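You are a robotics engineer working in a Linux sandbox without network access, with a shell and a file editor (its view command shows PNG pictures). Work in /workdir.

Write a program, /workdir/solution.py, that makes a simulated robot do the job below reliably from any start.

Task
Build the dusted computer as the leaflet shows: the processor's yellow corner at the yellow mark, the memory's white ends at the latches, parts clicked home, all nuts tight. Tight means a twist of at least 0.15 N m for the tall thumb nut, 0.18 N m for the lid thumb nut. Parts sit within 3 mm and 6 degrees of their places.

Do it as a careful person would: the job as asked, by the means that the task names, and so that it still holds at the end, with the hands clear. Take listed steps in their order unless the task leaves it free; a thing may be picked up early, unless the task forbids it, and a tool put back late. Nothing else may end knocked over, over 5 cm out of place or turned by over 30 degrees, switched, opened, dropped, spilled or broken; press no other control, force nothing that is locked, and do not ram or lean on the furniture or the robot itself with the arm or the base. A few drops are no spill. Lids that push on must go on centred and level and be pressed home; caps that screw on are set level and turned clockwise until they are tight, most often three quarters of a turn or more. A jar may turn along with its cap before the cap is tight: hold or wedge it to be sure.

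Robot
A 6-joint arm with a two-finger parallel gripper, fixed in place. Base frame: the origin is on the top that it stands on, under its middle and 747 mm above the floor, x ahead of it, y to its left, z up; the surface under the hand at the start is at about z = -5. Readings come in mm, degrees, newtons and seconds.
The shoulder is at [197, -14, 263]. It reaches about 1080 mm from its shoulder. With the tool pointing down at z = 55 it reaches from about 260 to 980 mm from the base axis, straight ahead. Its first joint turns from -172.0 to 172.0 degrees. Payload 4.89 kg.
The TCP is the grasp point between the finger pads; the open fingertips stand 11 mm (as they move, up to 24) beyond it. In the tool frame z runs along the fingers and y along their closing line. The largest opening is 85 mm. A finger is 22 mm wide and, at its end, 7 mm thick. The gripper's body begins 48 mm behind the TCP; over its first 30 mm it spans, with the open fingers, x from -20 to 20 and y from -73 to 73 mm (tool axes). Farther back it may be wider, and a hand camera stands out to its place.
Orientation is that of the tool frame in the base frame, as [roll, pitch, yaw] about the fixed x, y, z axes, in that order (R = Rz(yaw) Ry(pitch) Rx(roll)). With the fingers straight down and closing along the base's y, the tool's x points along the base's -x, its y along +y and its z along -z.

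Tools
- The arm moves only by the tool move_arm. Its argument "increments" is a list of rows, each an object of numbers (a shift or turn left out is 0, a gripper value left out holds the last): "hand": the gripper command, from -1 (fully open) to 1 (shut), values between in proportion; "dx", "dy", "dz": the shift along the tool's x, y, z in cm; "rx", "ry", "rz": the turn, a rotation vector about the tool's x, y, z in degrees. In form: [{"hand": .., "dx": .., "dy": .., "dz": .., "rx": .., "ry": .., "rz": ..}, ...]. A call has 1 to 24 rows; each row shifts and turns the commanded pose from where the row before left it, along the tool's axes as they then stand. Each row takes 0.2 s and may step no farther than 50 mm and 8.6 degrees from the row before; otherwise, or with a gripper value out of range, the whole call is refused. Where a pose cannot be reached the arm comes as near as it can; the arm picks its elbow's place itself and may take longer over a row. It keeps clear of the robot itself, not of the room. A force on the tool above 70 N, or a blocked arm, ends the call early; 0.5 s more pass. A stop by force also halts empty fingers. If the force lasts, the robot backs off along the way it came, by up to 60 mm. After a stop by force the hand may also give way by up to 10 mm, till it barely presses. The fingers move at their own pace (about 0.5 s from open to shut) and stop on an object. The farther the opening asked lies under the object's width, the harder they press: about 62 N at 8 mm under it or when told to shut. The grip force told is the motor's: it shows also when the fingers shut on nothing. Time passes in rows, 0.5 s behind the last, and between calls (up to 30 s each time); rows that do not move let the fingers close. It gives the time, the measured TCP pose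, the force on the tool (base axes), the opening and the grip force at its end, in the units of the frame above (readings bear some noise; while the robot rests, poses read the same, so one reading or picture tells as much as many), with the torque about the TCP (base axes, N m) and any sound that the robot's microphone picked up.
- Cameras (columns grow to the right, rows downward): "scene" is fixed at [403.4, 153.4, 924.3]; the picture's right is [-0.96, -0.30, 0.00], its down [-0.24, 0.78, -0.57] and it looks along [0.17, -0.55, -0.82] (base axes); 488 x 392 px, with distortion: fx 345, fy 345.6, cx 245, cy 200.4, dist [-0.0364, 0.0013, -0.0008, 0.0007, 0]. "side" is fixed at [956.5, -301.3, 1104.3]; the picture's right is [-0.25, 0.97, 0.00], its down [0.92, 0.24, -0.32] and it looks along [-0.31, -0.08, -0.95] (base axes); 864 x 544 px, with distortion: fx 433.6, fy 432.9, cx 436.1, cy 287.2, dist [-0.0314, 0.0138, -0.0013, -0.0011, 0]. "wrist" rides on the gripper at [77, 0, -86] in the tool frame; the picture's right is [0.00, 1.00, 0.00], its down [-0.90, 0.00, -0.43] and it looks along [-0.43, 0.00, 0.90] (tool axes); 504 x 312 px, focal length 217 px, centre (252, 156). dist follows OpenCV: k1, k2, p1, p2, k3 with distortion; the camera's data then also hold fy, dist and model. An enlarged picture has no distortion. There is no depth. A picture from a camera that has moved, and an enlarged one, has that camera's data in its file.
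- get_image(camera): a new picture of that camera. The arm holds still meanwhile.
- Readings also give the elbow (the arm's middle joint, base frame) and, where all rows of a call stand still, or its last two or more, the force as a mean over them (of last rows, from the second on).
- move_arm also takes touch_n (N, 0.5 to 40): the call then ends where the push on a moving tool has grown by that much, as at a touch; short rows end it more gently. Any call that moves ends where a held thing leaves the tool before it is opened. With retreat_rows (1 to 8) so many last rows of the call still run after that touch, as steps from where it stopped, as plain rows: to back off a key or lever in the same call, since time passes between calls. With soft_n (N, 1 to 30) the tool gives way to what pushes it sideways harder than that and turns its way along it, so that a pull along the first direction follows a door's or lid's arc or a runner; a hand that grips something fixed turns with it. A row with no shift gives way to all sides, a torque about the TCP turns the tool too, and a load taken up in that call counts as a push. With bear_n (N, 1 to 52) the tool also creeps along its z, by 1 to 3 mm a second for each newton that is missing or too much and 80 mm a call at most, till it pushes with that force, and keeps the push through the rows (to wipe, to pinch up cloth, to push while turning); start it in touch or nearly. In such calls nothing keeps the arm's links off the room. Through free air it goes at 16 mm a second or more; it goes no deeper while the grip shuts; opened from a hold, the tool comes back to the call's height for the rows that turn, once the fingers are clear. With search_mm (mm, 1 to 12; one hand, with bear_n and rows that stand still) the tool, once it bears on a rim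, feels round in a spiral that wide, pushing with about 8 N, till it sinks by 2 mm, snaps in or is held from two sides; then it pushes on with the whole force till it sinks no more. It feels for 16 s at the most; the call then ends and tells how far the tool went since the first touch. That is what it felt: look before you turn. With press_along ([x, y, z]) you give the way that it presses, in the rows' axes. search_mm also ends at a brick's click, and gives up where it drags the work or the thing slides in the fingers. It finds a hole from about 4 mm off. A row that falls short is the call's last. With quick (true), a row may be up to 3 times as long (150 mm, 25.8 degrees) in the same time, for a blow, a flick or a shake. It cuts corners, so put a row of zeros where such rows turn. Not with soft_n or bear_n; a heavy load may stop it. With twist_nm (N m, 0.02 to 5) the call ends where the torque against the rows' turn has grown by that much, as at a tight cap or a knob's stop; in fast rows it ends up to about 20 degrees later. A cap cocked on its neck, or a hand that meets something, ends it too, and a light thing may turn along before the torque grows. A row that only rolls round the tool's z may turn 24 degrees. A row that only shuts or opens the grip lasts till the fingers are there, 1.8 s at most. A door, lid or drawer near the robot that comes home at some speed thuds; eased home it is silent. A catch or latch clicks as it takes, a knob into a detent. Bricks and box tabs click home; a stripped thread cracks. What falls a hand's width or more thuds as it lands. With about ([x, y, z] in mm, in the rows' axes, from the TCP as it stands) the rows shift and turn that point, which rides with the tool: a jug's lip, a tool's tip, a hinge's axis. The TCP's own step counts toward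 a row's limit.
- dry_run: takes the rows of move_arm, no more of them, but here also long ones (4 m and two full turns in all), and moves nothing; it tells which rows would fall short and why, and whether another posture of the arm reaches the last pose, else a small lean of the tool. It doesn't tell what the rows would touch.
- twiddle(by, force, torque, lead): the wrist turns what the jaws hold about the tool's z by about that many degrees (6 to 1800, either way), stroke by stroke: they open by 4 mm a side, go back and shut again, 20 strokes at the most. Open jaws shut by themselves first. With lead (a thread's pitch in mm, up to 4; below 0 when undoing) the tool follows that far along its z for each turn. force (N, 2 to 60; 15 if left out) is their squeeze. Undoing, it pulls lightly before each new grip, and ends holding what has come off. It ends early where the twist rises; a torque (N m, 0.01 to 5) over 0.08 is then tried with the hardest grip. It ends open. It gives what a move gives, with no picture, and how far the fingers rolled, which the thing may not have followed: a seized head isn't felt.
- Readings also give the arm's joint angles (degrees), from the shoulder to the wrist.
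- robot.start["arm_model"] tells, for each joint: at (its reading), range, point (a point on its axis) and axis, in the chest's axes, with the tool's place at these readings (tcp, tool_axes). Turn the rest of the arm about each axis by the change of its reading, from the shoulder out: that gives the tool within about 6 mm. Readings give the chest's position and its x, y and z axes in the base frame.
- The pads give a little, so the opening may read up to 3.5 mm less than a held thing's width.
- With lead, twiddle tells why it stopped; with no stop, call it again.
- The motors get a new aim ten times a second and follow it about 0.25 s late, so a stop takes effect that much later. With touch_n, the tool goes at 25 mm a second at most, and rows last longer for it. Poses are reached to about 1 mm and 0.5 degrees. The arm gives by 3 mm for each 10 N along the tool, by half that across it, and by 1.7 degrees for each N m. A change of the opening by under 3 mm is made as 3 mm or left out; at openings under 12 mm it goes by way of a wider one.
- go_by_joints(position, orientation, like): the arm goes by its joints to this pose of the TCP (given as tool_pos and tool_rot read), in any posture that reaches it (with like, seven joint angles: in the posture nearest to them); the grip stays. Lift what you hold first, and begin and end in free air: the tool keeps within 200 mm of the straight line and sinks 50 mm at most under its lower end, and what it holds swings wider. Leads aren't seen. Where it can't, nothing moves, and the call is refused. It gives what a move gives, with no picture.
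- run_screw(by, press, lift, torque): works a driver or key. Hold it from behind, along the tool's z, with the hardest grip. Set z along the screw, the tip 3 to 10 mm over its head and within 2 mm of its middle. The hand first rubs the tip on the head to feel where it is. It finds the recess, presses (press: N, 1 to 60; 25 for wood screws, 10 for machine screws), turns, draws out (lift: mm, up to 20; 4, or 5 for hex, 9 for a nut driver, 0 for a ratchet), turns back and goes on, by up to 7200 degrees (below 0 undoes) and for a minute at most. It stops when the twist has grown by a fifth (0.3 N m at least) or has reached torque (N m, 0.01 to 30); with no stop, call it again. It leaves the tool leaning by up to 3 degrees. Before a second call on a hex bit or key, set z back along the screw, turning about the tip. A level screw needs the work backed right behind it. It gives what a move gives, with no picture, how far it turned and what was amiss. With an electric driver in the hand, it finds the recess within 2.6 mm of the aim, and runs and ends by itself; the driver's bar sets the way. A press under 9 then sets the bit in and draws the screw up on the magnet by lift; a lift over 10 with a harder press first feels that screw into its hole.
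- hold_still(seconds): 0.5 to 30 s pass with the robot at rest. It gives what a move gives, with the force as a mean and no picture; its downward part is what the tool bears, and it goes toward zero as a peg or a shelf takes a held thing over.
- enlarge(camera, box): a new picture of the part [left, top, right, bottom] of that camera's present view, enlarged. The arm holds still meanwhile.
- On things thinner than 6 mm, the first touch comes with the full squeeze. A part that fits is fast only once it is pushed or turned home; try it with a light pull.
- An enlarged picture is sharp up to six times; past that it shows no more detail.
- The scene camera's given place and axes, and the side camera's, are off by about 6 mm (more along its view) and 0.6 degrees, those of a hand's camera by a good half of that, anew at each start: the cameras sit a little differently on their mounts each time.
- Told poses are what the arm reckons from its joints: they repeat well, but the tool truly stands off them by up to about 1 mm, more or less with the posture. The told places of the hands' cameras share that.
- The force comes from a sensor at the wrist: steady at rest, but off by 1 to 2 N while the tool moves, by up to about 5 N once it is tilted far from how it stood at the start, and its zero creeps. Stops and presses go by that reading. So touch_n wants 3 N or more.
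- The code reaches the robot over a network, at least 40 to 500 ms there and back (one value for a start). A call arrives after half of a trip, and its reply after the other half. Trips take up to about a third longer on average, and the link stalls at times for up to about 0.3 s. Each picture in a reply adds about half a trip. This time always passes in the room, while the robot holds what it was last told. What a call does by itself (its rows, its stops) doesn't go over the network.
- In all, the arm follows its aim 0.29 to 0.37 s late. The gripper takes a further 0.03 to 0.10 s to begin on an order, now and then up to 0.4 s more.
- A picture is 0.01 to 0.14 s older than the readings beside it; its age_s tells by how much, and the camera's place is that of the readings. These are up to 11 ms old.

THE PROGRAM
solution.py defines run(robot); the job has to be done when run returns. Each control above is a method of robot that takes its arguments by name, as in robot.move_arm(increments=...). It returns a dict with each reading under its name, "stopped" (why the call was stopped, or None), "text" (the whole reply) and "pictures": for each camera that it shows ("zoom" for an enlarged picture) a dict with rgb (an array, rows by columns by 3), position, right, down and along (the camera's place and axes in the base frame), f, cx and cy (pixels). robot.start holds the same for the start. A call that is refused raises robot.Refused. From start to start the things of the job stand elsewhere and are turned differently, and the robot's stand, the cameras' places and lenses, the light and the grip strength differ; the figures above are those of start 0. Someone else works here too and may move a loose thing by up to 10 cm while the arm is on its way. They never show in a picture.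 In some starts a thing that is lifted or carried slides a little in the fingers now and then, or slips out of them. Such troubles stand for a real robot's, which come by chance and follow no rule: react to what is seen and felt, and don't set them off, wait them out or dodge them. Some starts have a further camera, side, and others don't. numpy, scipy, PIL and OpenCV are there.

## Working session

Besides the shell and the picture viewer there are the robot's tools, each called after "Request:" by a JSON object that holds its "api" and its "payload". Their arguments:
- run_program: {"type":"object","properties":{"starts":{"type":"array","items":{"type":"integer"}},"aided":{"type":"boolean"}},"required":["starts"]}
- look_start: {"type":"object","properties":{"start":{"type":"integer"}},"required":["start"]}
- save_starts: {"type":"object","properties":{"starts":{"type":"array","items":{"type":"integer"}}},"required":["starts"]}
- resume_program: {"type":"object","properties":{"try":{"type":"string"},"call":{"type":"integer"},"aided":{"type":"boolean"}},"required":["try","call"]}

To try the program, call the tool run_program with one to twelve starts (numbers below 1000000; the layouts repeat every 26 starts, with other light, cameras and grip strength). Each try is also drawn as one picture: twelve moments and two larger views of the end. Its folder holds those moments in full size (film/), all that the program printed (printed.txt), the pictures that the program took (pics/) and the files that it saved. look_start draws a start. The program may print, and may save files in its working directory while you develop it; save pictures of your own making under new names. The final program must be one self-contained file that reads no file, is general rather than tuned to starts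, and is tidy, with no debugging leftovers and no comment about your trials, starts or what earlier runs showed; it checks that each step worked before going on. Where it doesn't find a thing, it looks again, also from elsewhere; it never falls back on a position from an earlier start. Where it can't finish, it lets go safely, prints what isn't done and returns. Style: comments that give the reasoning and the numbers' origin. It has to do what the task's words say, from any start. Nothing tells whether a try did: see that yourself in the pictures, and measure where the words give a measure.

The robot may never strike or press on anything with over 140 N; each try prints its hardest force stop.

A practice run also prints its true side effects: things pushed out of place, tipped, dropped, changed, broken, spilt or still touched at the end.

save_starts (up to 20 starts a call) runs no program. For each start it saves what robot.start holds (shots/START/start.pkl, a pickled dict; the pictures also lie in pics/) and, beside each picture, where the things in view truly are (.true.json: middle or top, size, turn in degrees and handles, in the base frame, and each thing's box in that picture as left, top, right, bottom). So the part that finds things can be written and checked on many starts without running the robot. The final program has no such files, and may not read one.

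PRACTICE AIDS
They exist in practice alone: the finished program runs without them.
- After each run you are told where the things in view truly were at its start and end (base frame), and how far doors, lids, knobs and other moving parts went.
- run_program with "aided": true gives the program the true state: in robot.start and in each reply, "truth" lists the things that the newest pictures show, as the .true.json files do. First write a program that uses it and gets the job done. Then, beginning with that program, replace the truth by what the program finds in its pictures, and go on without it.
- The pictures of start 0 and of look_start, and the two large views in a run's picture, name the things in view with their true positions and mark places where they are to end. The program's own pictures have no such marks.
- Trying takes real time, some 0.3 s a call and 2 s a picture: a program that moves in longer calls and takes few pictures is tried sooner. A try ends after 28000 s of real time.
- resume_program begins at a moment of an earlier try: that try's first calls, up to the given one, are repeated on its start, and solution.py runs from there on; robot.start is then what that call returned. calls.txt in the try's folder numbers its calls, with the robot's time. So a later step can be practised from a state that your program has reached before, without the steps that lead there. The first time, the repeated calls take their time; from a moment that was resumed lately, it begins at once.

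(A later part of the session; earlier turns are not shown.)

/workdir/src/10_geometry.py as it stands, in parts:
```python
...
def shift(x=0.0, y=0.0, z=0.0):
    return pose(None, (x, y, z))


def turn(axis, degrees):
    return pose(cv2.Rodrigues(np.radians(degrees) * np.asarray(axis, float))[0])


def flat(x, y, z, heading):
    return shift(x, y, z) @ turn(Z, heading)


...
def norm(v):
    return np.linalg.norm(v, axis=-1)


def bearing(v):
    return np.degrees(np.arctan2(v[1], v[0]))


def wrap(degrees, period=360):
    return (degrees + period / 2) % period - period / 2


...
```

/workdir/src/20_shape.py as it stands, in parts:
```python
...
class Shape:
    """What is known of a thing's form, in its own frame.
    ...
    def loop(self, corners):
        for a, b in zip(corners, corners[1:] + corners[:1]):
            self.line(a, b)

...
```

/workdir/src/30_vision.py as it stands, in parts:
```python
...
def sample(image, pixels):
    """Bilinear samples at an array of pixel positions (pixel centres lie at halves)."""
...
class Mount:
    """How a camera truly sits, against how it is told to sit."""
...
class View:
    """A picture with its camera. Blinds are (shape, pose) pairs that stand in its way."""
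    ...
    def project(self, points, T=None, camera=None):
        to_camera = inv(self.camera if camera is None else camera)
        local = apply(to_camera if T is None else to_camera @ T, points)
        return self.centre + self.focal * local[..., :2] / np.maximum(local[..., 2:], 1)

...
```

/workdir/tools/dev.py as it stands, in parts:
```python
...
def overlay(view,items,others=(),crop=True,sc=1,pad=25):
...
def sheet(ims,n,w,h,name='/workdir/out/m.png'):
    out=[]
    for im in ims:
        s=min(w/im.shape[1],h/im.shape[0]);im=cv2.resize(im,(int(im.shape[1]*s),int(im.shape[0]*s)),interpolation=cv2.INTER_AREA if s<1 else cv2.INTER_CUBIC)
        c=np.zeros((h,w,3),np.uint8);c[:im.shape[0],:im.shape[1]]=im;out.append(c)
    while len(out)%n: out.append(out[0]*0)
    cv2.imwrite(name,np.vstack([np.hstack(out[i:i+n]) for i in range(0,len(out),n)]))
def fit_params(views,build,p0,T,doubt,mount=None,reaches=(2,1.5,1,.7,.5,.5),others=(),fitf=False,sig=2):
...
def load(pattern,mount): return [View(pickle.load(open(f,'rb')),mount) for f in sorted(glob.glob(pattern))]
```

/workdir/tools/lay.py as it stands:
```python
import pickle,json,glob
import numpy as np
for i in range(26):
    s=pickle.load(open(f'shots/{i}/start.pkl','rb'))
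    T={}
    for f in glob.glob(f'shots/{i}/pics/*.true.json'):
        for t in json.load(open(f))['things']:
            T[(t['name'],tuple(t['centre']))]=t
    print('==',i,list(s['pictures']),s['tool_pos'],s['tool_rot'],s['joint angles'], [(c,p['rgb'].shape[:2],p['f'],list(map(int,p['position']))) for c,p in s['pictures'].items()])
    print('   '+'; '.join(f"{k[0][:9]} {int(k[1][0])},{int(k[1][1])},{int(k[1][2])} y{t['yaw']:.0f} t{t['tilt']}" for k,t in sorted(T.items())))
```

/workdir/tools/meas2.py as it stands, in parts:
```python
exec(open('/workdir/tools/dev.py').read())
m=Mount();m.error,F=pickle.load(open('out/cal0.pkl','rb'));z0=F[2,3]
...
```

Request:
{"api": "run_program", "payload": {"starts": [0,17,20], "aided": true}}

```text
start 0: the program ran to its end; ended at 54 s after 44 calls; force stops 0; side effects: none; picture: runs/006_start0/film.png
truly, at the start (base frame, mm): computer frame middle [602.0, -449.0, 47.0], turned 127.0 degrees; processor middle [290.0, -174.0, 22.0], turned 133.0 degrees; heat sink middle [782.0, -345.0, 10.0], turned -52.0 degrees; window lid middle [843.0, -692.0, 9.0], turned 127.0 degrees; tall thumb nut middle [547.0, -182.0, 6.0], turned -175.0 degrees; tall thumb nut middle [598.0, -137.0, 6.0], turned 117.0 degrees; cooling fan middle [913.0, -514.0, 2.0], turned -162.0 degrees; memory stick middle [451.0, -289.0, 15.0], turned 133.0 degrees; memory stick middle [424.0, -259.0, 15.0], turned 133.0 degrees; network card middle [359.0, -190.0, 23.0], turned 43.0 degrees; power module middle [522.0, -114.0, 1.0], turned 109.0 degrees; solid state drive middle [394.0, -227.0, 33.0], turned 133.0 degrees; lid thumb nut middle [500.0, -36.0, 3.0], turned 118.0 degrees; lid thumb nut middle [450.0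, -83.0, 3.0], turned -10.0 degrees; leaflet middle [374.0, -582.0, 128.0], turned 138.0 degrees; parts holder middle [380.0, -213.0, 8.0], turned 133.0 degrees
truly, at the end (base frame, mm): computer frame middle [602.0, -449.0, 47.0], turned 127.0 degrees; processor middle [290.0, -174.0, 22.0], turned 133.0 degrees; heat sink middle [782.0, -345.0, 10.0], turned -52.0 degrees; window lid middle [843.0, -692.0, 9.0], turned 127.0 degrees; tall thumb nut middle [547.0, -182.0, 6.0], turned -175.0 degrees; tall thumb nut middle [598.0, -137.0, 6.0], turned 117.0 degrees; cooling fan middle [913.0, -514.0, 2.0], turned -162.0 degrees; memory stick middle [451.0, -289.0, 15.0], turned 133.0 degrees; memory stick middle [424.0, -259.0, 15.0], turned 133.0 degrees; network card middle [359.0, -190.0, 23.0], turned 43.0 degrees; power module middle [522.0, -114.0, 1.0], turned 109.0 degrees; solid state drive middle [394.0, -227.0, 33.0], turned 133.0 degrees; lid thumb nut middle [500.0, -36.0, 3.0], turned 118.0 degrees; lid thumb nut middle [450.0, -83.0, 3.0], turned -10.0 degrees; parts holder middle [380.0, -213.0, 8.0], turned 133.0 degrees
move t 1.5 real 0.5 pos [152.1, -406.9, 400.0] err [ 0.1 -0.2  0. ] [0. 0. 0.] F [0.1, -0.1, 0.0] w 85.2 
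jump t 6.8 real 1.7 pos [665.2, -381.9, 477.3] err [0.06 0.06 0.09] [-0.06  0.04  0.04] F [-1.2, 1.4, 1.9] w 85.2 
   q [-59.9, 15.2, 0.0, 90.2, 127.3, 35.1, 116.2]
grip 85 85.2 0.0 8.0
shot hand0_85 (544, 864, 3) 1393.1 447.9 608.8 real 0.8
grip 40 40.0 0.1 10.9
shot hand0_40 (544, 864, 3) 1393.1 447.9 608.8 real 0.8
grip 10 10.0 0.1 12.7
shot hand0_10 (544, 864, 3) 1393.1 447.9 608.8 real 0.8
jump t 19.6 real 2.1 pos [665.0, -382.3, 476.8] err [-0.14 -0.34 -0.41] [ 0.14 -0.16  0.02] F [-1.1, 1.8, 1.9] w 10.0 
   q [-60.0, 15.3, 0.0, 90.2, 127.0, 34.9, -154.2]
grip 85 84.8 0.1 21.2
shot hand1_85 (544, 864, 3) 1393.1 447.9 608.8 real 0.8
grip 40 40.8 0.1 23.2
shot hand1_40 (544, 864, 3) 1393.1 447.9 608.8 real 0.7
grip 10 9.2 0.0 25.0
shot hand1_10 (544, 864, 3) 1393.1 447.9 608.8 real 0.9
jump t 28.6 real 1.0 pos [664.9, -382.4, 477.0] err [-0.24 -0.44 -0.21] [ 0.01 -0.04 -0.12] F [-1.0, 1.6, 2.0] w 9.2 
   q [-59.9, 15.2, 0.0, 90.2, 127.1, 35.1, -64.1]
grip 85 85.2 0.1 30.4
shot hand2_85 (544, 864, 3) 1393.1 447.9 608.8 real 0.8
grip 40 40.0 0.1 32.3
shot hand2_40 (544, 864, 3) 1393.1 447.9 608.8 real 0.7
grip 10 10.0 0.0 34.5
shot hand2_10 (544, 864, 3) 1393.1 447.9 608.8 real 0.7
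jump t 37.3 real 0.8 pos [599.9, -99.5, 200.0] err [-0.1  0.5  0. ] [-0.1 -0.1  0.1] F [-0.1, 0.0, 0.8] w 10.0 
   q [-24.7, 15.7, 0.0, 110.3, 126.0, 89.8, -24.5]
grip 85 85.2 0.1 39.0
shot pad85 (312, 504, 3) 433.6 252.0 0.0 real 0.4
shot full85 (312, 504, 3) 216.8 252.0 156.0 real 0.4
grip 70 70.4 0.1 41.2
shot pad70 (312, 504, 3) 433.6 252.0 0.0 real 0.3
shot full70 (312, 504, 3) 216.8 252.0 156.0 real 0.4
grip 55 55.2 0.0 43.6
shot pad55 (312, 504, 3) 433.6 252.0 0.0 real 0.4
shot full55 (312, 504, 3) 216.8 252.0 156.0 real 0.4
grip 40 40.4 0.0 45.8
shot pad40 (312, 504, 3) 433.6 252.0 0.0 real 0.3
shot full40 (312, 504, 3) 216.8 252.0 156.0 real 0.3
grip 25 25.2 0.0 48.1
shot pad25 (312, 504, 3) 433.6 252.0 0.0 real 0.3
shot full25 (312, 504, 3) 216.8 252.0 156.0 real 0.3
grip 10 10.4 0.0 50.4
shot pad10 (312, 504, 3) 433.6 252.0 0.0 real 0.4
shot full10 (312, 504, 3) 216.8 252.0 156.0 real 0.4
grip 0 0.0 45.5 52.7
shot pad00 (312, 504, 3) 433.6 252.0 0.0 real 0.4
shot full00 (312, 504, 3) 216.8 252.0 156.0 real 0.4

start 17: the program ran to its end; ended at 18 s after 13 calls; force stops 0; side effects: none; picture: runs/006_start17/film.png
truly, at the start (base frame, mm): computer frame middle [721.0, -170.0, 46.0], turned 180.0 degrees; processor middle [330.0, -163.0, 21.0], turned 167.0 degrees; heat sink middle [1077.0, -11.0, 9.0], turned -139.0 degrees; window lid middle [1067.0, -190.0, 8.0], turned 176.0 degrees; tall thumb nut middle [552.0, 39.0, 4.0], turned 5.0 degrees; tall thumb nut middle [625.0, 1.0, 4.0], turned 84.0 degrees; cooling fan middle [911.0, 33.0, 1.0], turned 10.0 degrees; memory stick middle [528.0, -169.0, 14.0], turned 167.0 degrees; memory stick middle [489.0, -160.0, 14.0], turned 167.0 degrees; network card middle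 [396.0, -138.0, 22.0], turned 77.0 degrees; power module middle [452.0, 53.0, -1.0], turned 131.0 degrees; solid state drive middle [446.0, -150.0, 32.0], turned 167.0 degrees; lid thumb nut middle [361.0, 71.0, 1.0], turned 72.0 degrees; lid thumb nut middle [223.0, -72.0, -1.0], turned 73.0 degrees
truly, at the end (base frame, mm): computer frame middle [721.0, -170.0, 46.0], turned 180.0 degrees; processor middle [330.0, -163.0, 21.0], turned 167.0 degrees; heat sink middle [1077.0, -11.0, 9.0], turned -139.0 degrees; window lid middle [1067.0, -190.0, 8.0], turned 176.0 degrees; tall thumb nut middle [552.0, 39.0, 4.0], turned 5.0 degrees; tall thumb nut middle [625.0, 1.0, 4.0], turned 84.0 degrees; cooling fan middle [911.0, 33.0, 1.0], turned 10.0 degrees; memory stick middle [528.0, -169.0, 14.0], turned 167.0 degrees; memory stick middle [489.0, -160.0, 14.0], turned 167.0 degrees; network card middle [396.0, -138.0, 22.0], turned 77.0 degrees; power module middle [452.0, 53.0, -1.0], turned 131.0 degrees; solid state drive middle [446.0, -150.0, 32.0], turned 167.0 degrees; lid thumb nut middle [361.0, 71.0, 1.0], turned 72.0 degrees; lid thumb nut middle [223.0, -72.0, -1.0], turned 73.0 degrees; parts holder middle [426.0, -145.0, 6.0], turned 167.0 degrees
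move t 1.4 real 0.4 pos [444.9, 264.7, 400.6] err [-0.1 -0.2  0.6] [0. 0. 0.] F [0.0, -0.1, 0.0] w 85.3 
{'name': 'lid thumb nut', 'centre': [361.0, 71.0, 1.0], 'size': [28.0, 28.0, 15.0], 'yaw': 72.0, 'tilt': 0, 'foot_top_z': [-6.0, 9.0]}
jump t 4.9 real 1.1 pos [405.7, 98.0, 186.1] err [0.06 0.04 0.32] [0.2  0.1  0.03] F [0.0, -0.2, 0.2] w 85.3 
   q [-6.2, -8.8, 0.0, 139.3, 130.5, 89.8, 142.7]
mosaic ln00 1 1
jump t 7.2 real 0.8 pos [497.2, 153.2, 109.1] err [0.33 0.15 0.08] [-0.15 -0.2   0.17] F [0.3, 0.6, -0.7] w 85.3 
   q [9.8, 33.2, 0.0, 98.9, 94.0, 103.8, 163.5]
mosaic ln01 1 1
jump t 9.2 real 0.5 pos [386.5, 236.5, 94.5] err [-0.34 -0.03 -0.28] [-0.12  0.1  -0.12] F [-0.4, 0.3, -1.6] w 85.3 
   q [34.5, 28.5, 0.0, 114.7, 108.9, 120.9, 143.1]
mosaic ln02 1 1
{'name': 'lid thumb nut', 'centre': [223.0, -72.0, -1.0], 'size': [28.0, 28.0, 15.0], 'yaw': 73.0, 'tilt': 0, 'foot_top_z': [-8.0, 7.0]}
jump t 12.4 real 1.0 pos [275.1, -70.3, 183.9] err [-0.02 -0.22  0.12] [ 0.1   0.1  -0.09] F [-0.2, 0.5, 0.1] w 85.3 
   q [-54.5, -40.4, 0.0, 154.6, 114.2, 89.9, 123.3]
mosaic ln10 1 1
jump t 15.1 real 0.8 pos [382.2, -66.0, 107.1] err [0.58 0.17 0.08] [-0.12  0.1  -0.15] F [0.1, 0.3, -0.6] w 85.3 
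   q [-23.3, 19.6, 0.0, 122.7, 105.3, 106.1, 159.8]
mosaic ln11 1 1
jump t 17.4 real 0.7 pos [325.4, 60.5, 92.7] err [-0.5   0.29 -0.08] [-0.08 -0.1  -0.28] F [0.0, 0.3, -1.3] w 85.3 
   q [9.2, 17.9, 0.0, 133.7, 115.3, 118.9, 146.5]
mosaic ln12 1 1

start 20: the program ran to its end; ended at 19 s after 13 calls; force stops 0; side effects: none; picture: runs/006_start20/film.png
truly, at the start (base frame, mm): computer frame middle [722.0, -75.0, 47.0], turned 93.0 degrees; processor middle [317.0, -226.0, 22.0], turned -177.0 degrees; heat sink middle [901.0, 102.0, 10.0], turned 102.0 degrees; window lid middle [1016.0, -86.0, 9.0], turned -17.0 degrees; tall thumb nut middle [565.0, 24.0, 6.0], turned -109.0 degrees; tall thumb nut middle [526.0, -45.0, 6.0], turned 94.0 degrees; cooling fan middle [753.0, 110.0, 2.0], turned 107.0 degrees; memory stick middle [508.0, -175.0, 15.0], turned -177.0 degrees; memory stick middle [468.0, -177.0, 15.0], turned -177.0 degrees; network card middle [373.0, -183.0, 23.0], turned 93.0 degrees; power module middle [452.0, -12.0, 1.0], turned -127.0 degrees; solid state drive middle [424.0, -180.0, 33.0], turned -177.0 degrees; lid thumb nut middle [515.0, 119.0, 1.0], turned 157.0 degrees; lid thumb nut middle [512.0, 15.0, 3.0], turned -74.0 degrees; parts holder middle [404.0, -181.0, 8.0], turned -177.0 degrees; leaflet middle [688.0, -393.0, 128.0], turned -169.0 degrees
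truly, at the end (base frame, mm): computer frame middle [722.0, -75.0, 47.0], turned 93.0 degrees; processor middle [317.0, -226.0, 22.0], turned -177.0 degrees; heat sink middle [901.0, 102.0, 10.0], turned 102.0 degrees; window lid middle [1016.0, -86.0, 9.0], turned -17.0 degrees; tall thumb nut middle [565.0, 24.0, 6.0], turned -109.0 degrees; tall thumb nut middle [526.0, -45.0, 6.0], turned 94.0 degrees; cooling fan middle [753.0, 110.0, 2.0], turned 107.0 degrees; memory stick middle [508.0, -175.0, 15.0], turned -177.0 degrees; memory stick middle [468.0, -177.0, 15.0], turned -177.0 degrees; network card middle [373.0, -183.0, 23.0], turned 93.0 degrees; power module middle [452.0, -12.0, 1.0], turned -127.0 degrees; solid state drive middle [424.0, -180.0, 33.0], turned -177.0 degrees; lid thumb nut middle [515.0, 119.0, 1.0], turned 157.0 degrees; lid thumb nut middle [512.0, 15.0, 3.0], turned -74.0 degrees; parts holder middle [404.0, -181.0, 8.0], turned -177.0 degrees
move t 1.1 real 0.4 pos [399.2, -206.7, 400.0] err [0. 0. 0.] [0.1 0.  0. ] F [-0.3, 0.7, -0.5] w 85.1 
{'name': 'lid thumb nut', 'centre': [515.0, 119.0, 1.0], 'size': [28.0, 28.0, 15.0], 'yaw': 157.0, 'tilt': 0, 'foot_top_z': [-7.0, 8.0]}
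jump t 6.0 real 1.5 pos [558.6, 147.5, 186.0] err [-0.13  0.09  0.22] [ 0.2  -0.2   0.11] F [0.3, 0.3, 0.4] w 85.1 
   q [1.5, 13.6, 0.0, 115.6, 128.9, 89.9, 148.6]
mosaic ln00 1 1
jump t 8.2 real 0.7 pos [648.3, 205.6, 109.2] err [0.2  0.13 0.18] [-0.03 -0.1   0.08] F [1.7, 0.4, 0.1] w 85.1 
   q [12.1, 51.5, 0.0, 64.4, 77.8, 103.4, 163.8]
mosaic ln01 1 1
jump t 10.7 real 0.8 pos [535.6, 284.8, 94.6] err [ 0.21 -0.49 -0.18] [ 0.15 -0.1   0.15] F [1.3, 0.5, 1.3] w 85.1 
   q [31.0, 41.8, 0.0, 90.1, 100.1, 123.8, 138.1]
mosaic ln02 1 1
{'name': 'lid thumb nut', 'centre': [512.0, 15.0, 3.0], 'size': [28.0, 28.0, 15.0], 'yaw': -74.0, 'tilt': 0, 'foot_top_z': [-5.0, 10.0]}
jump t 13.6 real 0.9 pos [560.8, 35.0, 187.9] err [0.34 0.73 0.12] [ 0.   -0.   -0.22] F [-0.3, -0.1, -0.1] w 85.1 
   q [-11.5, 11.1, 0.0, 118.5, 129.6, 90.0, 146.6]
mosaic ln10 1 1
jump t 16.6 real 0.9 pos [659.4, 73.6, 110.8] err [-0.1  -0.03 -0.22] [-0.25  0.2   0.06] F [2.6, 0.5, 0.8] w 85.1 
   q [-0.2, 48.6, 0.0, 69.7, 80.7, 104.0, 162.9]
mosaic ln11 1 1
jump t 18.3 real 0.5 pos [564.1, 173.8, 97.1] err [-0.57 -0.24  0.32] [-0.16 -0.2  -0.16] F [1.5, 0.3, 0.9] w 85.1 
   q [19.3, 39.4, 0.0, 94.5, 102.4, 124.3, 137.3]
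mosaic ln12 1 1
```

```bash
cd /workdir; cat > tools/hand.py <<'E'
exec(open('/workdir/tools/dev.py').read())
ims=[]
for n,ax in (('hand0_85',1),('hand0_40',1),('hand0_10',1),('hand1_10',0)):
    p=pickle.load(open(f'runs/006_start0/{n}.pkl','rb'));v=View(p,Mount());s=2.2
    a=np.arange(-110,110,1/s)+(20 if ax==0 else 0);z=np.arange(-170,40,1/s);P=np.zeros((len(z),len(a),3));P[...,ax]=a;P[...,2]=z[:,None]
    im=sample(v.rgb,v.project(P,p['tool']))[...,::-1];im=(255*np.clip(im/150,0,1)**.55).astype(np.uint8).copy()
    for k in range(-160,121,20):
        u=int((k-a[0])*s);w=int((k-z[0])*s)
        cv2.putText(im,str(k),(u-10,10),0,.33,(0,255,255));cv2.putText(im,str(k),(0,w+3),0,.33,(0,255,255))
        for j in range(-160,121,20): cv2.circle(im,(u,int((j-z[0])*s)),1,(0,0,255),-1)
    ims.append(im)
for f in ('17/ln11','17/ln02','20/ln01','0/pad25'): ims.append(cv2.convertScaleAbs(cv2.imread(f'runs/006_start{f}.png'),alpha=1.6))
sheet(ims,4,484,400)
E
python3 tools/hand.py
```

```text
(no output)
```

View /workdir/out/m.png

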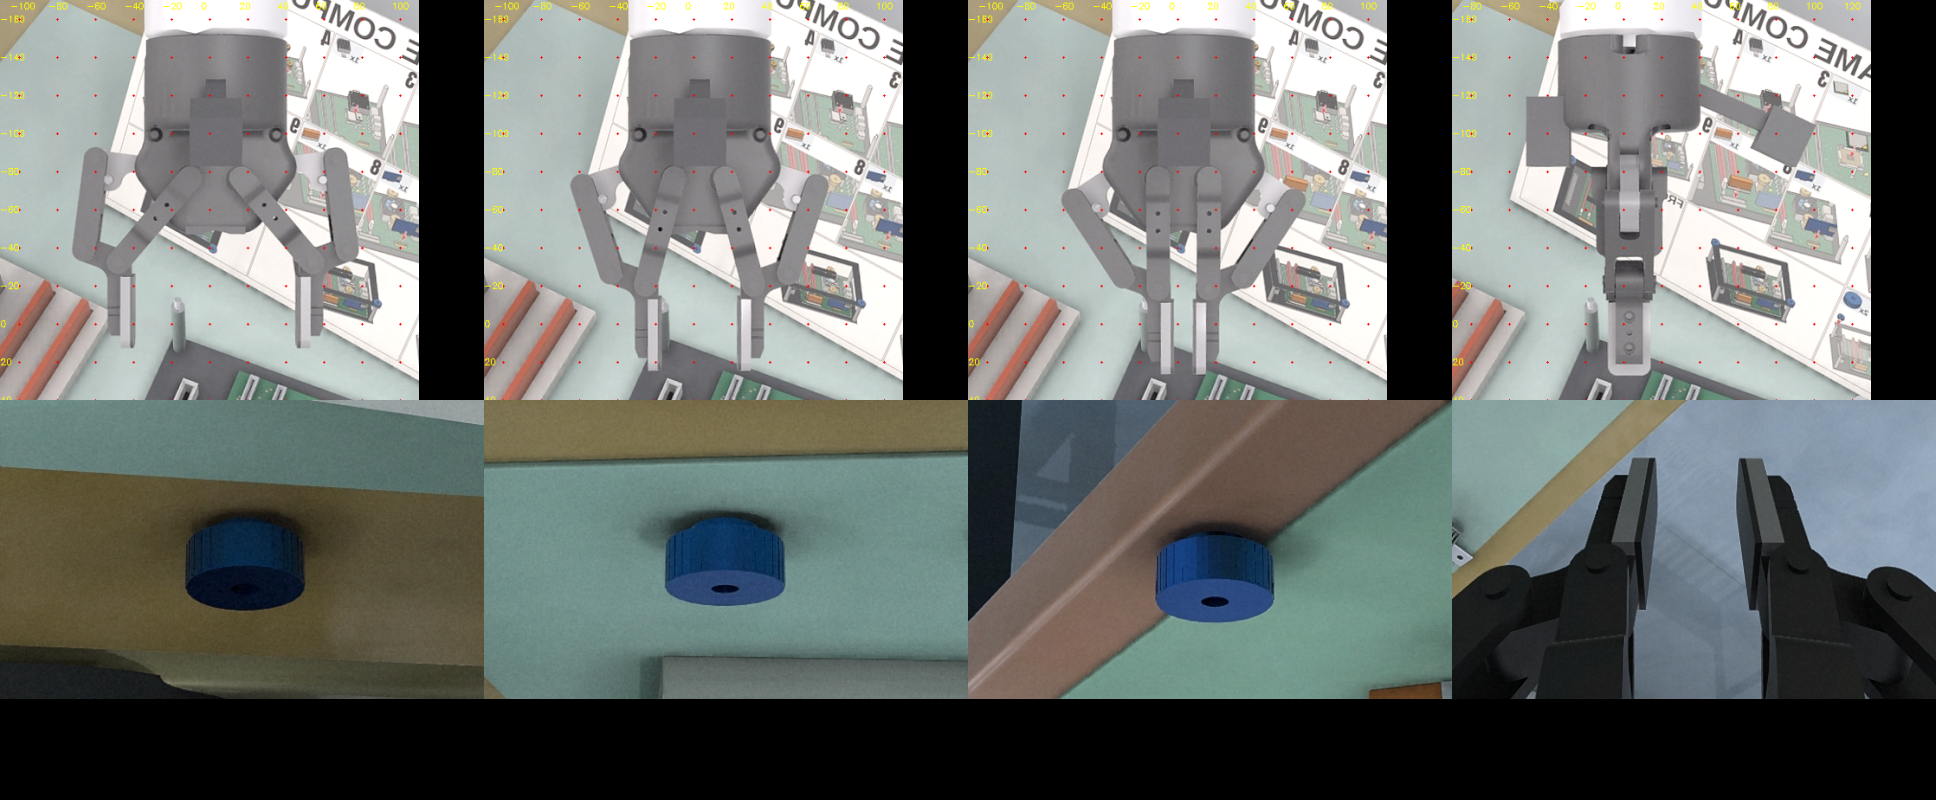

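```bash
cd /workdir
cat > src/40_kinematics.py <<'E'
# -------------------------------------------------------------- kinematics

class Kinematics:
    """Closed-form joint angles for the posture that the arm starts in (elbow up, wrist outward)."""

    def __init__(self, start):
        model = start["arm_model"]
        points = np.array(model["point"]) + start["chest position"]
        across = np.array(model["axis"][1])
        in_plane = points - np.outer(points @ across, across)
        self.root = points[0]
        self.upper_arm, self.forearm = norm(in_plane[3] - in_plane[1]), norm(in_plane[4] - in_plane[3])
        tcp = np.add(model["tcp"], start["chest position"])
        self.sideways = (tcp - self.root) @ across
        self.wrist = abs((tcp - points[4]) @ model["axis"][5])
        self.hand = abs((tcp - points[5]) @ model["axis"][6])
        self.low, self.high = np.array(model["range"]).T

    def solve(self, T):
        """Joint angles, the reach left over (mm) and the links as (from, to, radius); None if out of reach."""
        tool_x, _, tool_z, tcp = T[:3].T
        wrist = tcp - self.hand * tool_z - self.root
        if norm(wrist[:2]) < self.sideways + 40:
            return None
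        swing = np.arctan2(wrist[1], wrist[0]) - np.arcsin(self.sideways / norm(wrist[:2]))
        out, across = np.array([np.cos(swing), np.sin(swing), 0]), np.array([-np.sin(swing), np.cos(swing), 0])
        pitch = np.arctan2(-tool_z @ out, -tool_z[2])
        link = np.cos(pitch) * out - np.sin(pitch) * Z
        end = wrist - self.wrist * link - self.sideways * across
        bend = (end @ end - self.upper_arm ** 2 - self.forearm ** 2) / (2 * self.upper_arm * self.forearm)
        if abs(bend) >= 1:
            return None
        elbow = np.arccos(bend)
        shoulder = np.arctan2(end @ out, end[2]) - np.arctan2(self.forearm * np.sin(elbow),
                                                              self.upper_arm + self.forearm * bend)
        roll = np.arctan2(-tool_x @ np.cross(tool_z, link), -tool_x @ link)
        joints = np.degrees([swing, shoulder, 0, elbow, shoulder + elbow - pitch, np.arccos(tool_z @ across), roll])
        if (joints < self.low).any() or (joints > self.high).any():
            return None
        knee = self.upper_arm * (np.sin(shoulder) * out + np.cos(shoulder) * Z)
        side = self.sideways * across
        links = [(side, knee + side, 60), (knee, end, 45), (end - 15 * across, end + side, 42),
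                 (end + side - 15 * link, wrist, 42), (wrist - 15 * tool_z, wrist + 90 * tool_z, 42)]
        links = [(self.root + a, self.root + b, radius) for a, b, radius in links]
        return joints, self.upper_arm + self.forearm - norm(end), links


E
cat > tools/reach.py <<'E'
exec(open('/workdir/tools/dev.py').read())
def truth(i):
    T={}
    for f in glob.glob(f'/workdir/shots/{i}/pics/*.true.json'):
        for t in json.load(open(f))['things']: T[(t['name'],tuple(t['centre']))]=t
    return list(T.values())
for i in range(26):
    s=pickle.load(open(f'shots/{i}/start.pkl','rb'));K=Kinematics(s);out=[]
    for t in truth(i):
        n=t['name'];c=t['centre'];r=np.hypot(c[0]-60,c[1])
        if r<900 or n not in('window lid','heat sink','cooling fan'): continue
        res=[]
        for off in (0,12,25):
            best=None
            for lean in range(0,70,2):
                for h in (0,90,180,270):
                    tip={'window lid':24 if h%180==0 else 13,'heat sink':21,'cooling fan':21}[n];gz={'window lid':18,'heat sink':15,'cooling fan':11}[n]
                    T=flat(c[0],c[1],t['foot_top_z'][0]+gz,t['yaw']+h)@shift(-off)@turn(X,180)@turn(Y,lean)@shift(z=-(tip-5))
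                    q=K.solve(T)
                    if q and q[1]>2 and not best: best=(lean,h%180,int(q[0][6]))
            res.append(best)
        out.append(f"{n[:4]} r{r:.0f} a{wrap(t['yaw']-bearing([c[0]-60,c[1]]),180):.0f} "+' '.join('-' if b is None else '%d/%d/%d'%b for b in res))
    print(i,' | '.join(out))
print(vars(K))
E
python3 tools/reach.py
```

```text
0 wind r1045 a-12 - - - | cool r996 a49 26/90/-145 22/90/-145 18/90/-144
1 heat r996 a89 18/90/173 16/90/173 12/90/173 | wind r1041 a-58 46/90/143 38/90/140 32/90/139
2 heat r1010 a85 - - - | wind r1038 a-75 34/90/158 30/90/157 26/90/156
3 heat r969 a21 12/0/150 10/0/149 6/0/149 | wind r1036 a1 30/0/171 26/0/171 22/0/171
4 heat r991 a72 18/90/-169 14/90/-168 12/90/-168 | wind r1037 a28 36/0/145 30/0/143 26/0/142
5 heat r949 a63 8/90/-160 4/90/-160 2/90/-160 | wind r1028 a1 28/0/171 24/0/170 20/0/170
6 heat r932 a-30 2/0/-157 0/0/-157 0/0/-157 | wind r1003 a15 20/0/156 18/0/156 14/0/156
7 heat r1049 a46 - - - | wind r1043 a25 38/0/148 32/0/146 28/0/145
8 
9 wind r1015 a14 24/0/157 20/0/157 18/0/156
10 heat r1022 a-72 26/90/154 24/90/153 20/90/153 | wind r1033 a5 28/0/167 24/0/166 22/0/166
11 heat r996 a85 - - - | wind r1041 a1 32/0/172 28/0/171 24/0/171
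12 wind r987 a-14 16/0/-173 14/0/-173 10/0/-173
13 heat r955 a2 8/0/169 6/0/169 2/0/169 | wind r1011 a9 22/0/163 20/0/163 16/0/162
14 heat r1010 a42 32/0/127 28/0/126 24/0/126 | wind r1047 a25 38/0/149 34/0/147 30/0/146
15 heat r1034 a12 30/0/160 26/0/159 22/0/158 | wind r1032 a13 30/0/159 26/0/159 22/0/158
16 heat r1015 a55 32/90/-152 28/90/-151 22/90/-151 | wind r1042 a15 34/0/157 28/0/156 24/0/156
17 heat r1017 a42 34/0/129 30/0/128 26/0/127 | wind r1025 a7 26/0/165 22/0/165 20/0/164
18 wind r1033 a11 30/0/161 26/0/161 22/0/160
19 wind r1032 a12 30/0/160 26/0/159 22/0/158 | cool r915 a50 0/0/-58 0/0/-58 0/90/-147
20 wind r960 a-12 - - -
21 heat r988 a-82 16/90/163 14/90/163 10/90/163 | wind r1014 a22 24/0/149 22/0/148 18/0/148
22 wind r1036 a5 30/0/167 26/0/167 22/0/167
23 heat r1030 a-60 34/90/141 30/90/140 26/90/139 | wind r1009 a2 22/0/169 18/0/169 14/0/169
24 heat r924 a37 0/0/134 0/0/134 0/0/133 | wind r920 a-82 0/0/73 0/0/73 0/0/72
25 wind r971 a22 12/0/149 10/0/149 6/0/149 | cool r1050 a-47 - - 52/90/131
{'root': array([ 59.9,   0. , 263. ]), 'upper_arm': np.float64(425.0533983853837), 'forearm': np.float64(392.0648278960779), 'sideways': np.float64(133.76208), 'wrist': np.float64(100.01116999999994), 'hand': np.float64(242.01098), 'low': array([-170.,  -95.,    0.,    2.,  -66., -170., -175.]), 'high': array([170., 112.,   0., 164., 273., 170., 175.])}
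```

Request:
{"api": "save_starts", "payload": {"starts": [26,27,53,1041,33,59,260007,999999]}}

```text
shots/26: start.pkl, pics/000_scene.true.json, pics/000_wrist.true.json, pics/000_side.true.json
shots/27: start.pkl, pics/000_scene.true.json, pics/000_wrist.true.json, pics/000_side.true.json
shots/53: start.pkl, pics/000_scene.true.json, pics/000_wrist.true.json, pics/000_side.true.json
shots/1041: start.pkl, pics/000_scene.true.json, pics/000_wrist.true.json, pics/000_side.true.json
shots/33: start.pkl, pics/000_scene.true.json, pics/000_wrist.true.json, pics/000_side.true.json
shots/59: start.pkl, pics/000_scene.true.json, pics/000_wrist.true.json, pics/000_side.true.json
shots/260007: start.pkl, pics/000_scene.true.json, pics/000_wrist.true.json, pics/000_side.true.json
shots/999999: start.pkl, pics/000_scene.true.json, pics/000_wrist.true.json, pics/000_side.true.json
```

```bash
cd /workdir; sed -i 's/for i in range(26):/import sys\nfor i in map(int,sys.argv[1:]):/' tools/lay.py; python3 tools/lay.py 1 27 53 1041 7 33 59 260007 | cut -c1-230
```

```text
== 1 ['scene', 'wrist', 'side'] [342.9, -389.5, 329.9] [-180.0, 0.0, 180.0] [-70.2, -1.6, 0.0, 108.8, 107.2, 90.0, -70.2] [('scene', (392, 488), 509.8, [1606, 576, 947]), ('wrist', (312, 504), 216.8, [266, -389, 416]), ('side', (5
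   computer  760,-185,42 y177 t0; cooling f 877,-11,-3 y-80 t0; heat sink 1056,8,6 y89 t0; lid thumb 433,-141,-2 y132 t0; lid thumb 508,-14,-2 y-172 t0; memory st 541,-252,10 y-175 t3; memory st 581,-248,10 y-175 t3; network c 446
== 27 ['scene', 'wrist', 'side'] [506.4, 237.8, 237.5] [180.0, 0.0, -180.0] [12.7, 7.2, 0.0, 114.3, 121.6, 90.0, 12.6] [('scene', (392, 488), 486.4, [1532, 297, 1154]), ('wrist', (312, 504), 216.8, [429, 237, 323]), ('side', (544,
   computer  760,-185,42 y177 t0; cooling f 877,-11,-3 y-80 t0; heat sink 1056,8,6 y89 t0; lid thumb 433,-141,-2 y132 t0; lid thumb 508,-14,-2 y-172 t0; memory st 541,-252,10 y-175 t3; memory st 581,-248,10 y-175 t3; network c 446
== 53 ['scene', 'wrist', 'side'] [619.7, 106.7, 323.2] [-180.0, 0.0, 180.0] [-2.8, 10.8, 0.0, 96.3, 107.1, 90.0, -2.8] [('scene', (392, 488), 509.8, [1633, 561, 878]), ('wrist', (312, 504), 216.8, [543, 106, 409]), ('side', (544, 
   computer  760,-185,42 y177 t0; cooling f 877,-11,-3 y-80 t0; heat sink 1056,7,6 y89 t0; lid thumb 433,-141,-2 y132 t0; lid thumb 508,-14,-2 y-172 t0; memory st 541,-252,10 y-175 t3; memory st 581,-248,10 y-175 t3; network c 446
== 1041 ['scene', 'wrist', 'side'] [627.6, 33.8, 316.9] [-180.0, 0.0, -180.0] [-10.2, 10.8, 0.0, 97.2, 108.1, 90.0, -10.2] [('scene', (392, 488), 407.2, [194, 433, 667]), ('wrist', (312, 504), 216.8, [551, 33, 403]), ('side', (544
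   computer  760,-185,42 y177 t0; cooling f 877,-11,-3 y-80 t0; heat sink 1056,8,6 y89 t0; lid thumb 433,-141,-2 y132 t0; lid thumb 508,-14,-2 y-172 t0; memory st 541,-252,10 y-175 t3; memory st 581,-248,10 y-175 t3; network c 446
== 7 ['scene', 'wrist', 'side'] [514.8, -2.7, 268.3] [-180.0, 0.0, -179.9] [-17.5, -2.0, 0.0, 119.0, 117.0, 90.0, -17.6] [('scene', (392, 488), 509.8, [1725, 388, 1010]), ('wrist', (312, 504), 216.8, [438, -3, 354]), ('side', (544
   computer  751,-236,45 y91 t0; cooling f 949,-40,0 y-84 t0; heat sink 1107,-67,8 y42 t0; lid thumb 360,-124,0 y109 t0; lid thumb 502,-65,0 y-22 t0; memory st 541,-288,13 y-178 t3; memory st 581,-286,13 y-178 t3; network c 445,-2
== 33 ['scene', 'wrist', 'side'] [357.9, -429.7, 308.8] [-180.0, 0.0, -179.9] [-70.1, 5.1, 0.0, 105.1, 110.2, 90.0, -70.2] [('scene', (392, 488), 397.8, [1272, 369, 920]), ('wrist', (312, 504), 216.8, [281, -430, 395]), ('side', (
   computer  751,-236,45 y91 t0; cooling f 949,-39,0 y-84 t0; heat sink 1107,-66,8 y42 t0; leaflet 699,-488,125 y-179 t0; lid thumb 360,-124,0 y109 t0; lid thumb 502,-64,0 y-22 t0; memory st 541,-288,13 y-178 t3; memory st 581,-28
== 59 ['scene', 'wrist', 'side'] [584.3, 269.3, 254.0] [-180.0, 0.1, 180.0] [14.1, 16.8, 0.0, 99.6, 116.5, 90.1, 14.1] [('scene', (392, 488), 442.7, [1229, 417, 967]), ('wrist', (312, 504), 216.8, [507, 269, 340]), ('side', (544, 
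   computer  751,-236,45 y91 t0; cooling f 949,-40,0 y-84 t0; heat sink 1107,-67,8 y42 t0; lid thumb 360,-124,0 y109 t0; lid thumb 502,-65,0 y-22 t0; memory st 541,-288,13 y-178 t3; memory st 581,-286,13 y-178 t3; network c 445,-2
== 260007 ['scene', 'wrist', 'side'] [614.5, -58.7, 319.1] [180.0, 0.0, -180.0] [-19.9, 9.2, 0.0, 98.8, 108.1, 90.0, -19.9] [('scene', (392, 488), 435.2, [1492, 307, 749]), ('wrist', (312, 504), 216.8, [538, -58, 405]), ('side', (
   computer  751,-236,45 y91 t0; cooling f 949,-40,0 y-84 t0; heat sink 1107,-67,8 y42 t0; lid thumb 360,-124,0 y109 t0; lid thumb 502,-65,0 y-22 t0; memory st 541,-288,13 y-178 t3; memory st 581,-286,13 y-178 t3; network c 445,-2
```

```bash
cd /workdir; cat >> tools/dev.py <<'E'
def truth(i):
    T={}
    for f in glob.glob(f'/workdir/shots/*/pics/*.true.json'):
        if int(f.split('/')[3])%26==i%26:
            for t in json.load(open(f))['things']:
                L=T.setdefault(t['name'],[])
                if all(norm(np.subtract(t['centre'],o['centre']))>8 for o in L): L.append(t)
    return T
def start(i): return pickle.load(open(f'/workdir/shots/{i}/start.pkl','rb'))
E
cat > tools/meas3.py <<'E'
exec(open('/workdir/tools/dev.py').read())
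m=Mount();m.error,F=pickle.load(open('out/cal0.pkl','rb'));z0=F[2,3]
V=load('runs/004_start0/leaf*.pkl',m)+load('runs/004_start0/over0.pkl',m)+load('runs/004_start0/fr*0.pkl',m)+load('runs/005_start0/fr[45].pkl',m)
def b(**k):
    g=type('P',(),k);s=Shape(4);s.loop([(-g.w,g.y0,g.z0),(g.w,g.y0,g.z0),(g.w,g.y1,g.z1),(-g.w,g.y1,g.z1)]);return s
s,P=fit_params(V,b,dict(w=210,y0=-90,z0=6,y1=60,z1=264),flat(374,-582,z0,138),[.5,.5,.01,.01,.01,.5],reaches=(12,9,6,4,3,2,1,.7),sig=10)
ims=[overlay(V[0],[(s,P)],sc=2,crop=False),overlay(V[10],[(s,P)],sc=2,crop=False)]
p=pickle.load(open(f'runs/006_start0/hand2_85.pkl','rb'));v=View(p,Mount());s=3
a=np.arange(-80,80,1/s);z=np.arange(-150,-40,1/s);P=np.zeros((len(z),len(a),3));P[...,1]=a;P[...,2]=z[:,None];P[...,0]=85
ims.append((255*np.clip(sample(v.rgb,v.project(P,p['tool']))[...,::-1]/100,0,1)**.7).astype(np.uint8))
for i,c,h in ((0,'side',100),(24,'side',100),(11,'side',100)):
    p=start(i)['pictures'][c];p['rgb']=cv2.undistort(p['rgb'],np.array([[p['f'],0,p['cx']],[0,p['f'],p['cy']],[0,0,1]]),p['dist']);v=View(p,Mount());a=np.arange(-400,400,1.25);y=np.arange(250,-250,-1.25);P=np.zeros((len(y),len(a),3));P[...,0]=a;P[...,1]=y[:,None];P[...,2]=h
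    im=(255*np.clip(sample(v.rgb,v.project(P))[...,::-1]/150,0,1)**.6).astype(np.uint8).copy()
    for x in range(-300,301,100):
        for yy in range(-200,201,100): cv2.circle(im,(int((x+400)/1.25),int((250-yy)/1.25)),4 if x==yy==0 else 2,(0,0,255),-1)
    ims.append(im)
sheet(ims,3,640,400)
E
python3 tools/meas3.py
```

```text
pose [ 373.25 -581.28   -5.19    0.     -0.    137.91] yaw 137.91 up [ 0.01 -0.   57.3 ] support 0.76 med 0.20
w=209.50, y0=-96.54, z0=5.72, y1=52.93, z1=265.58
```

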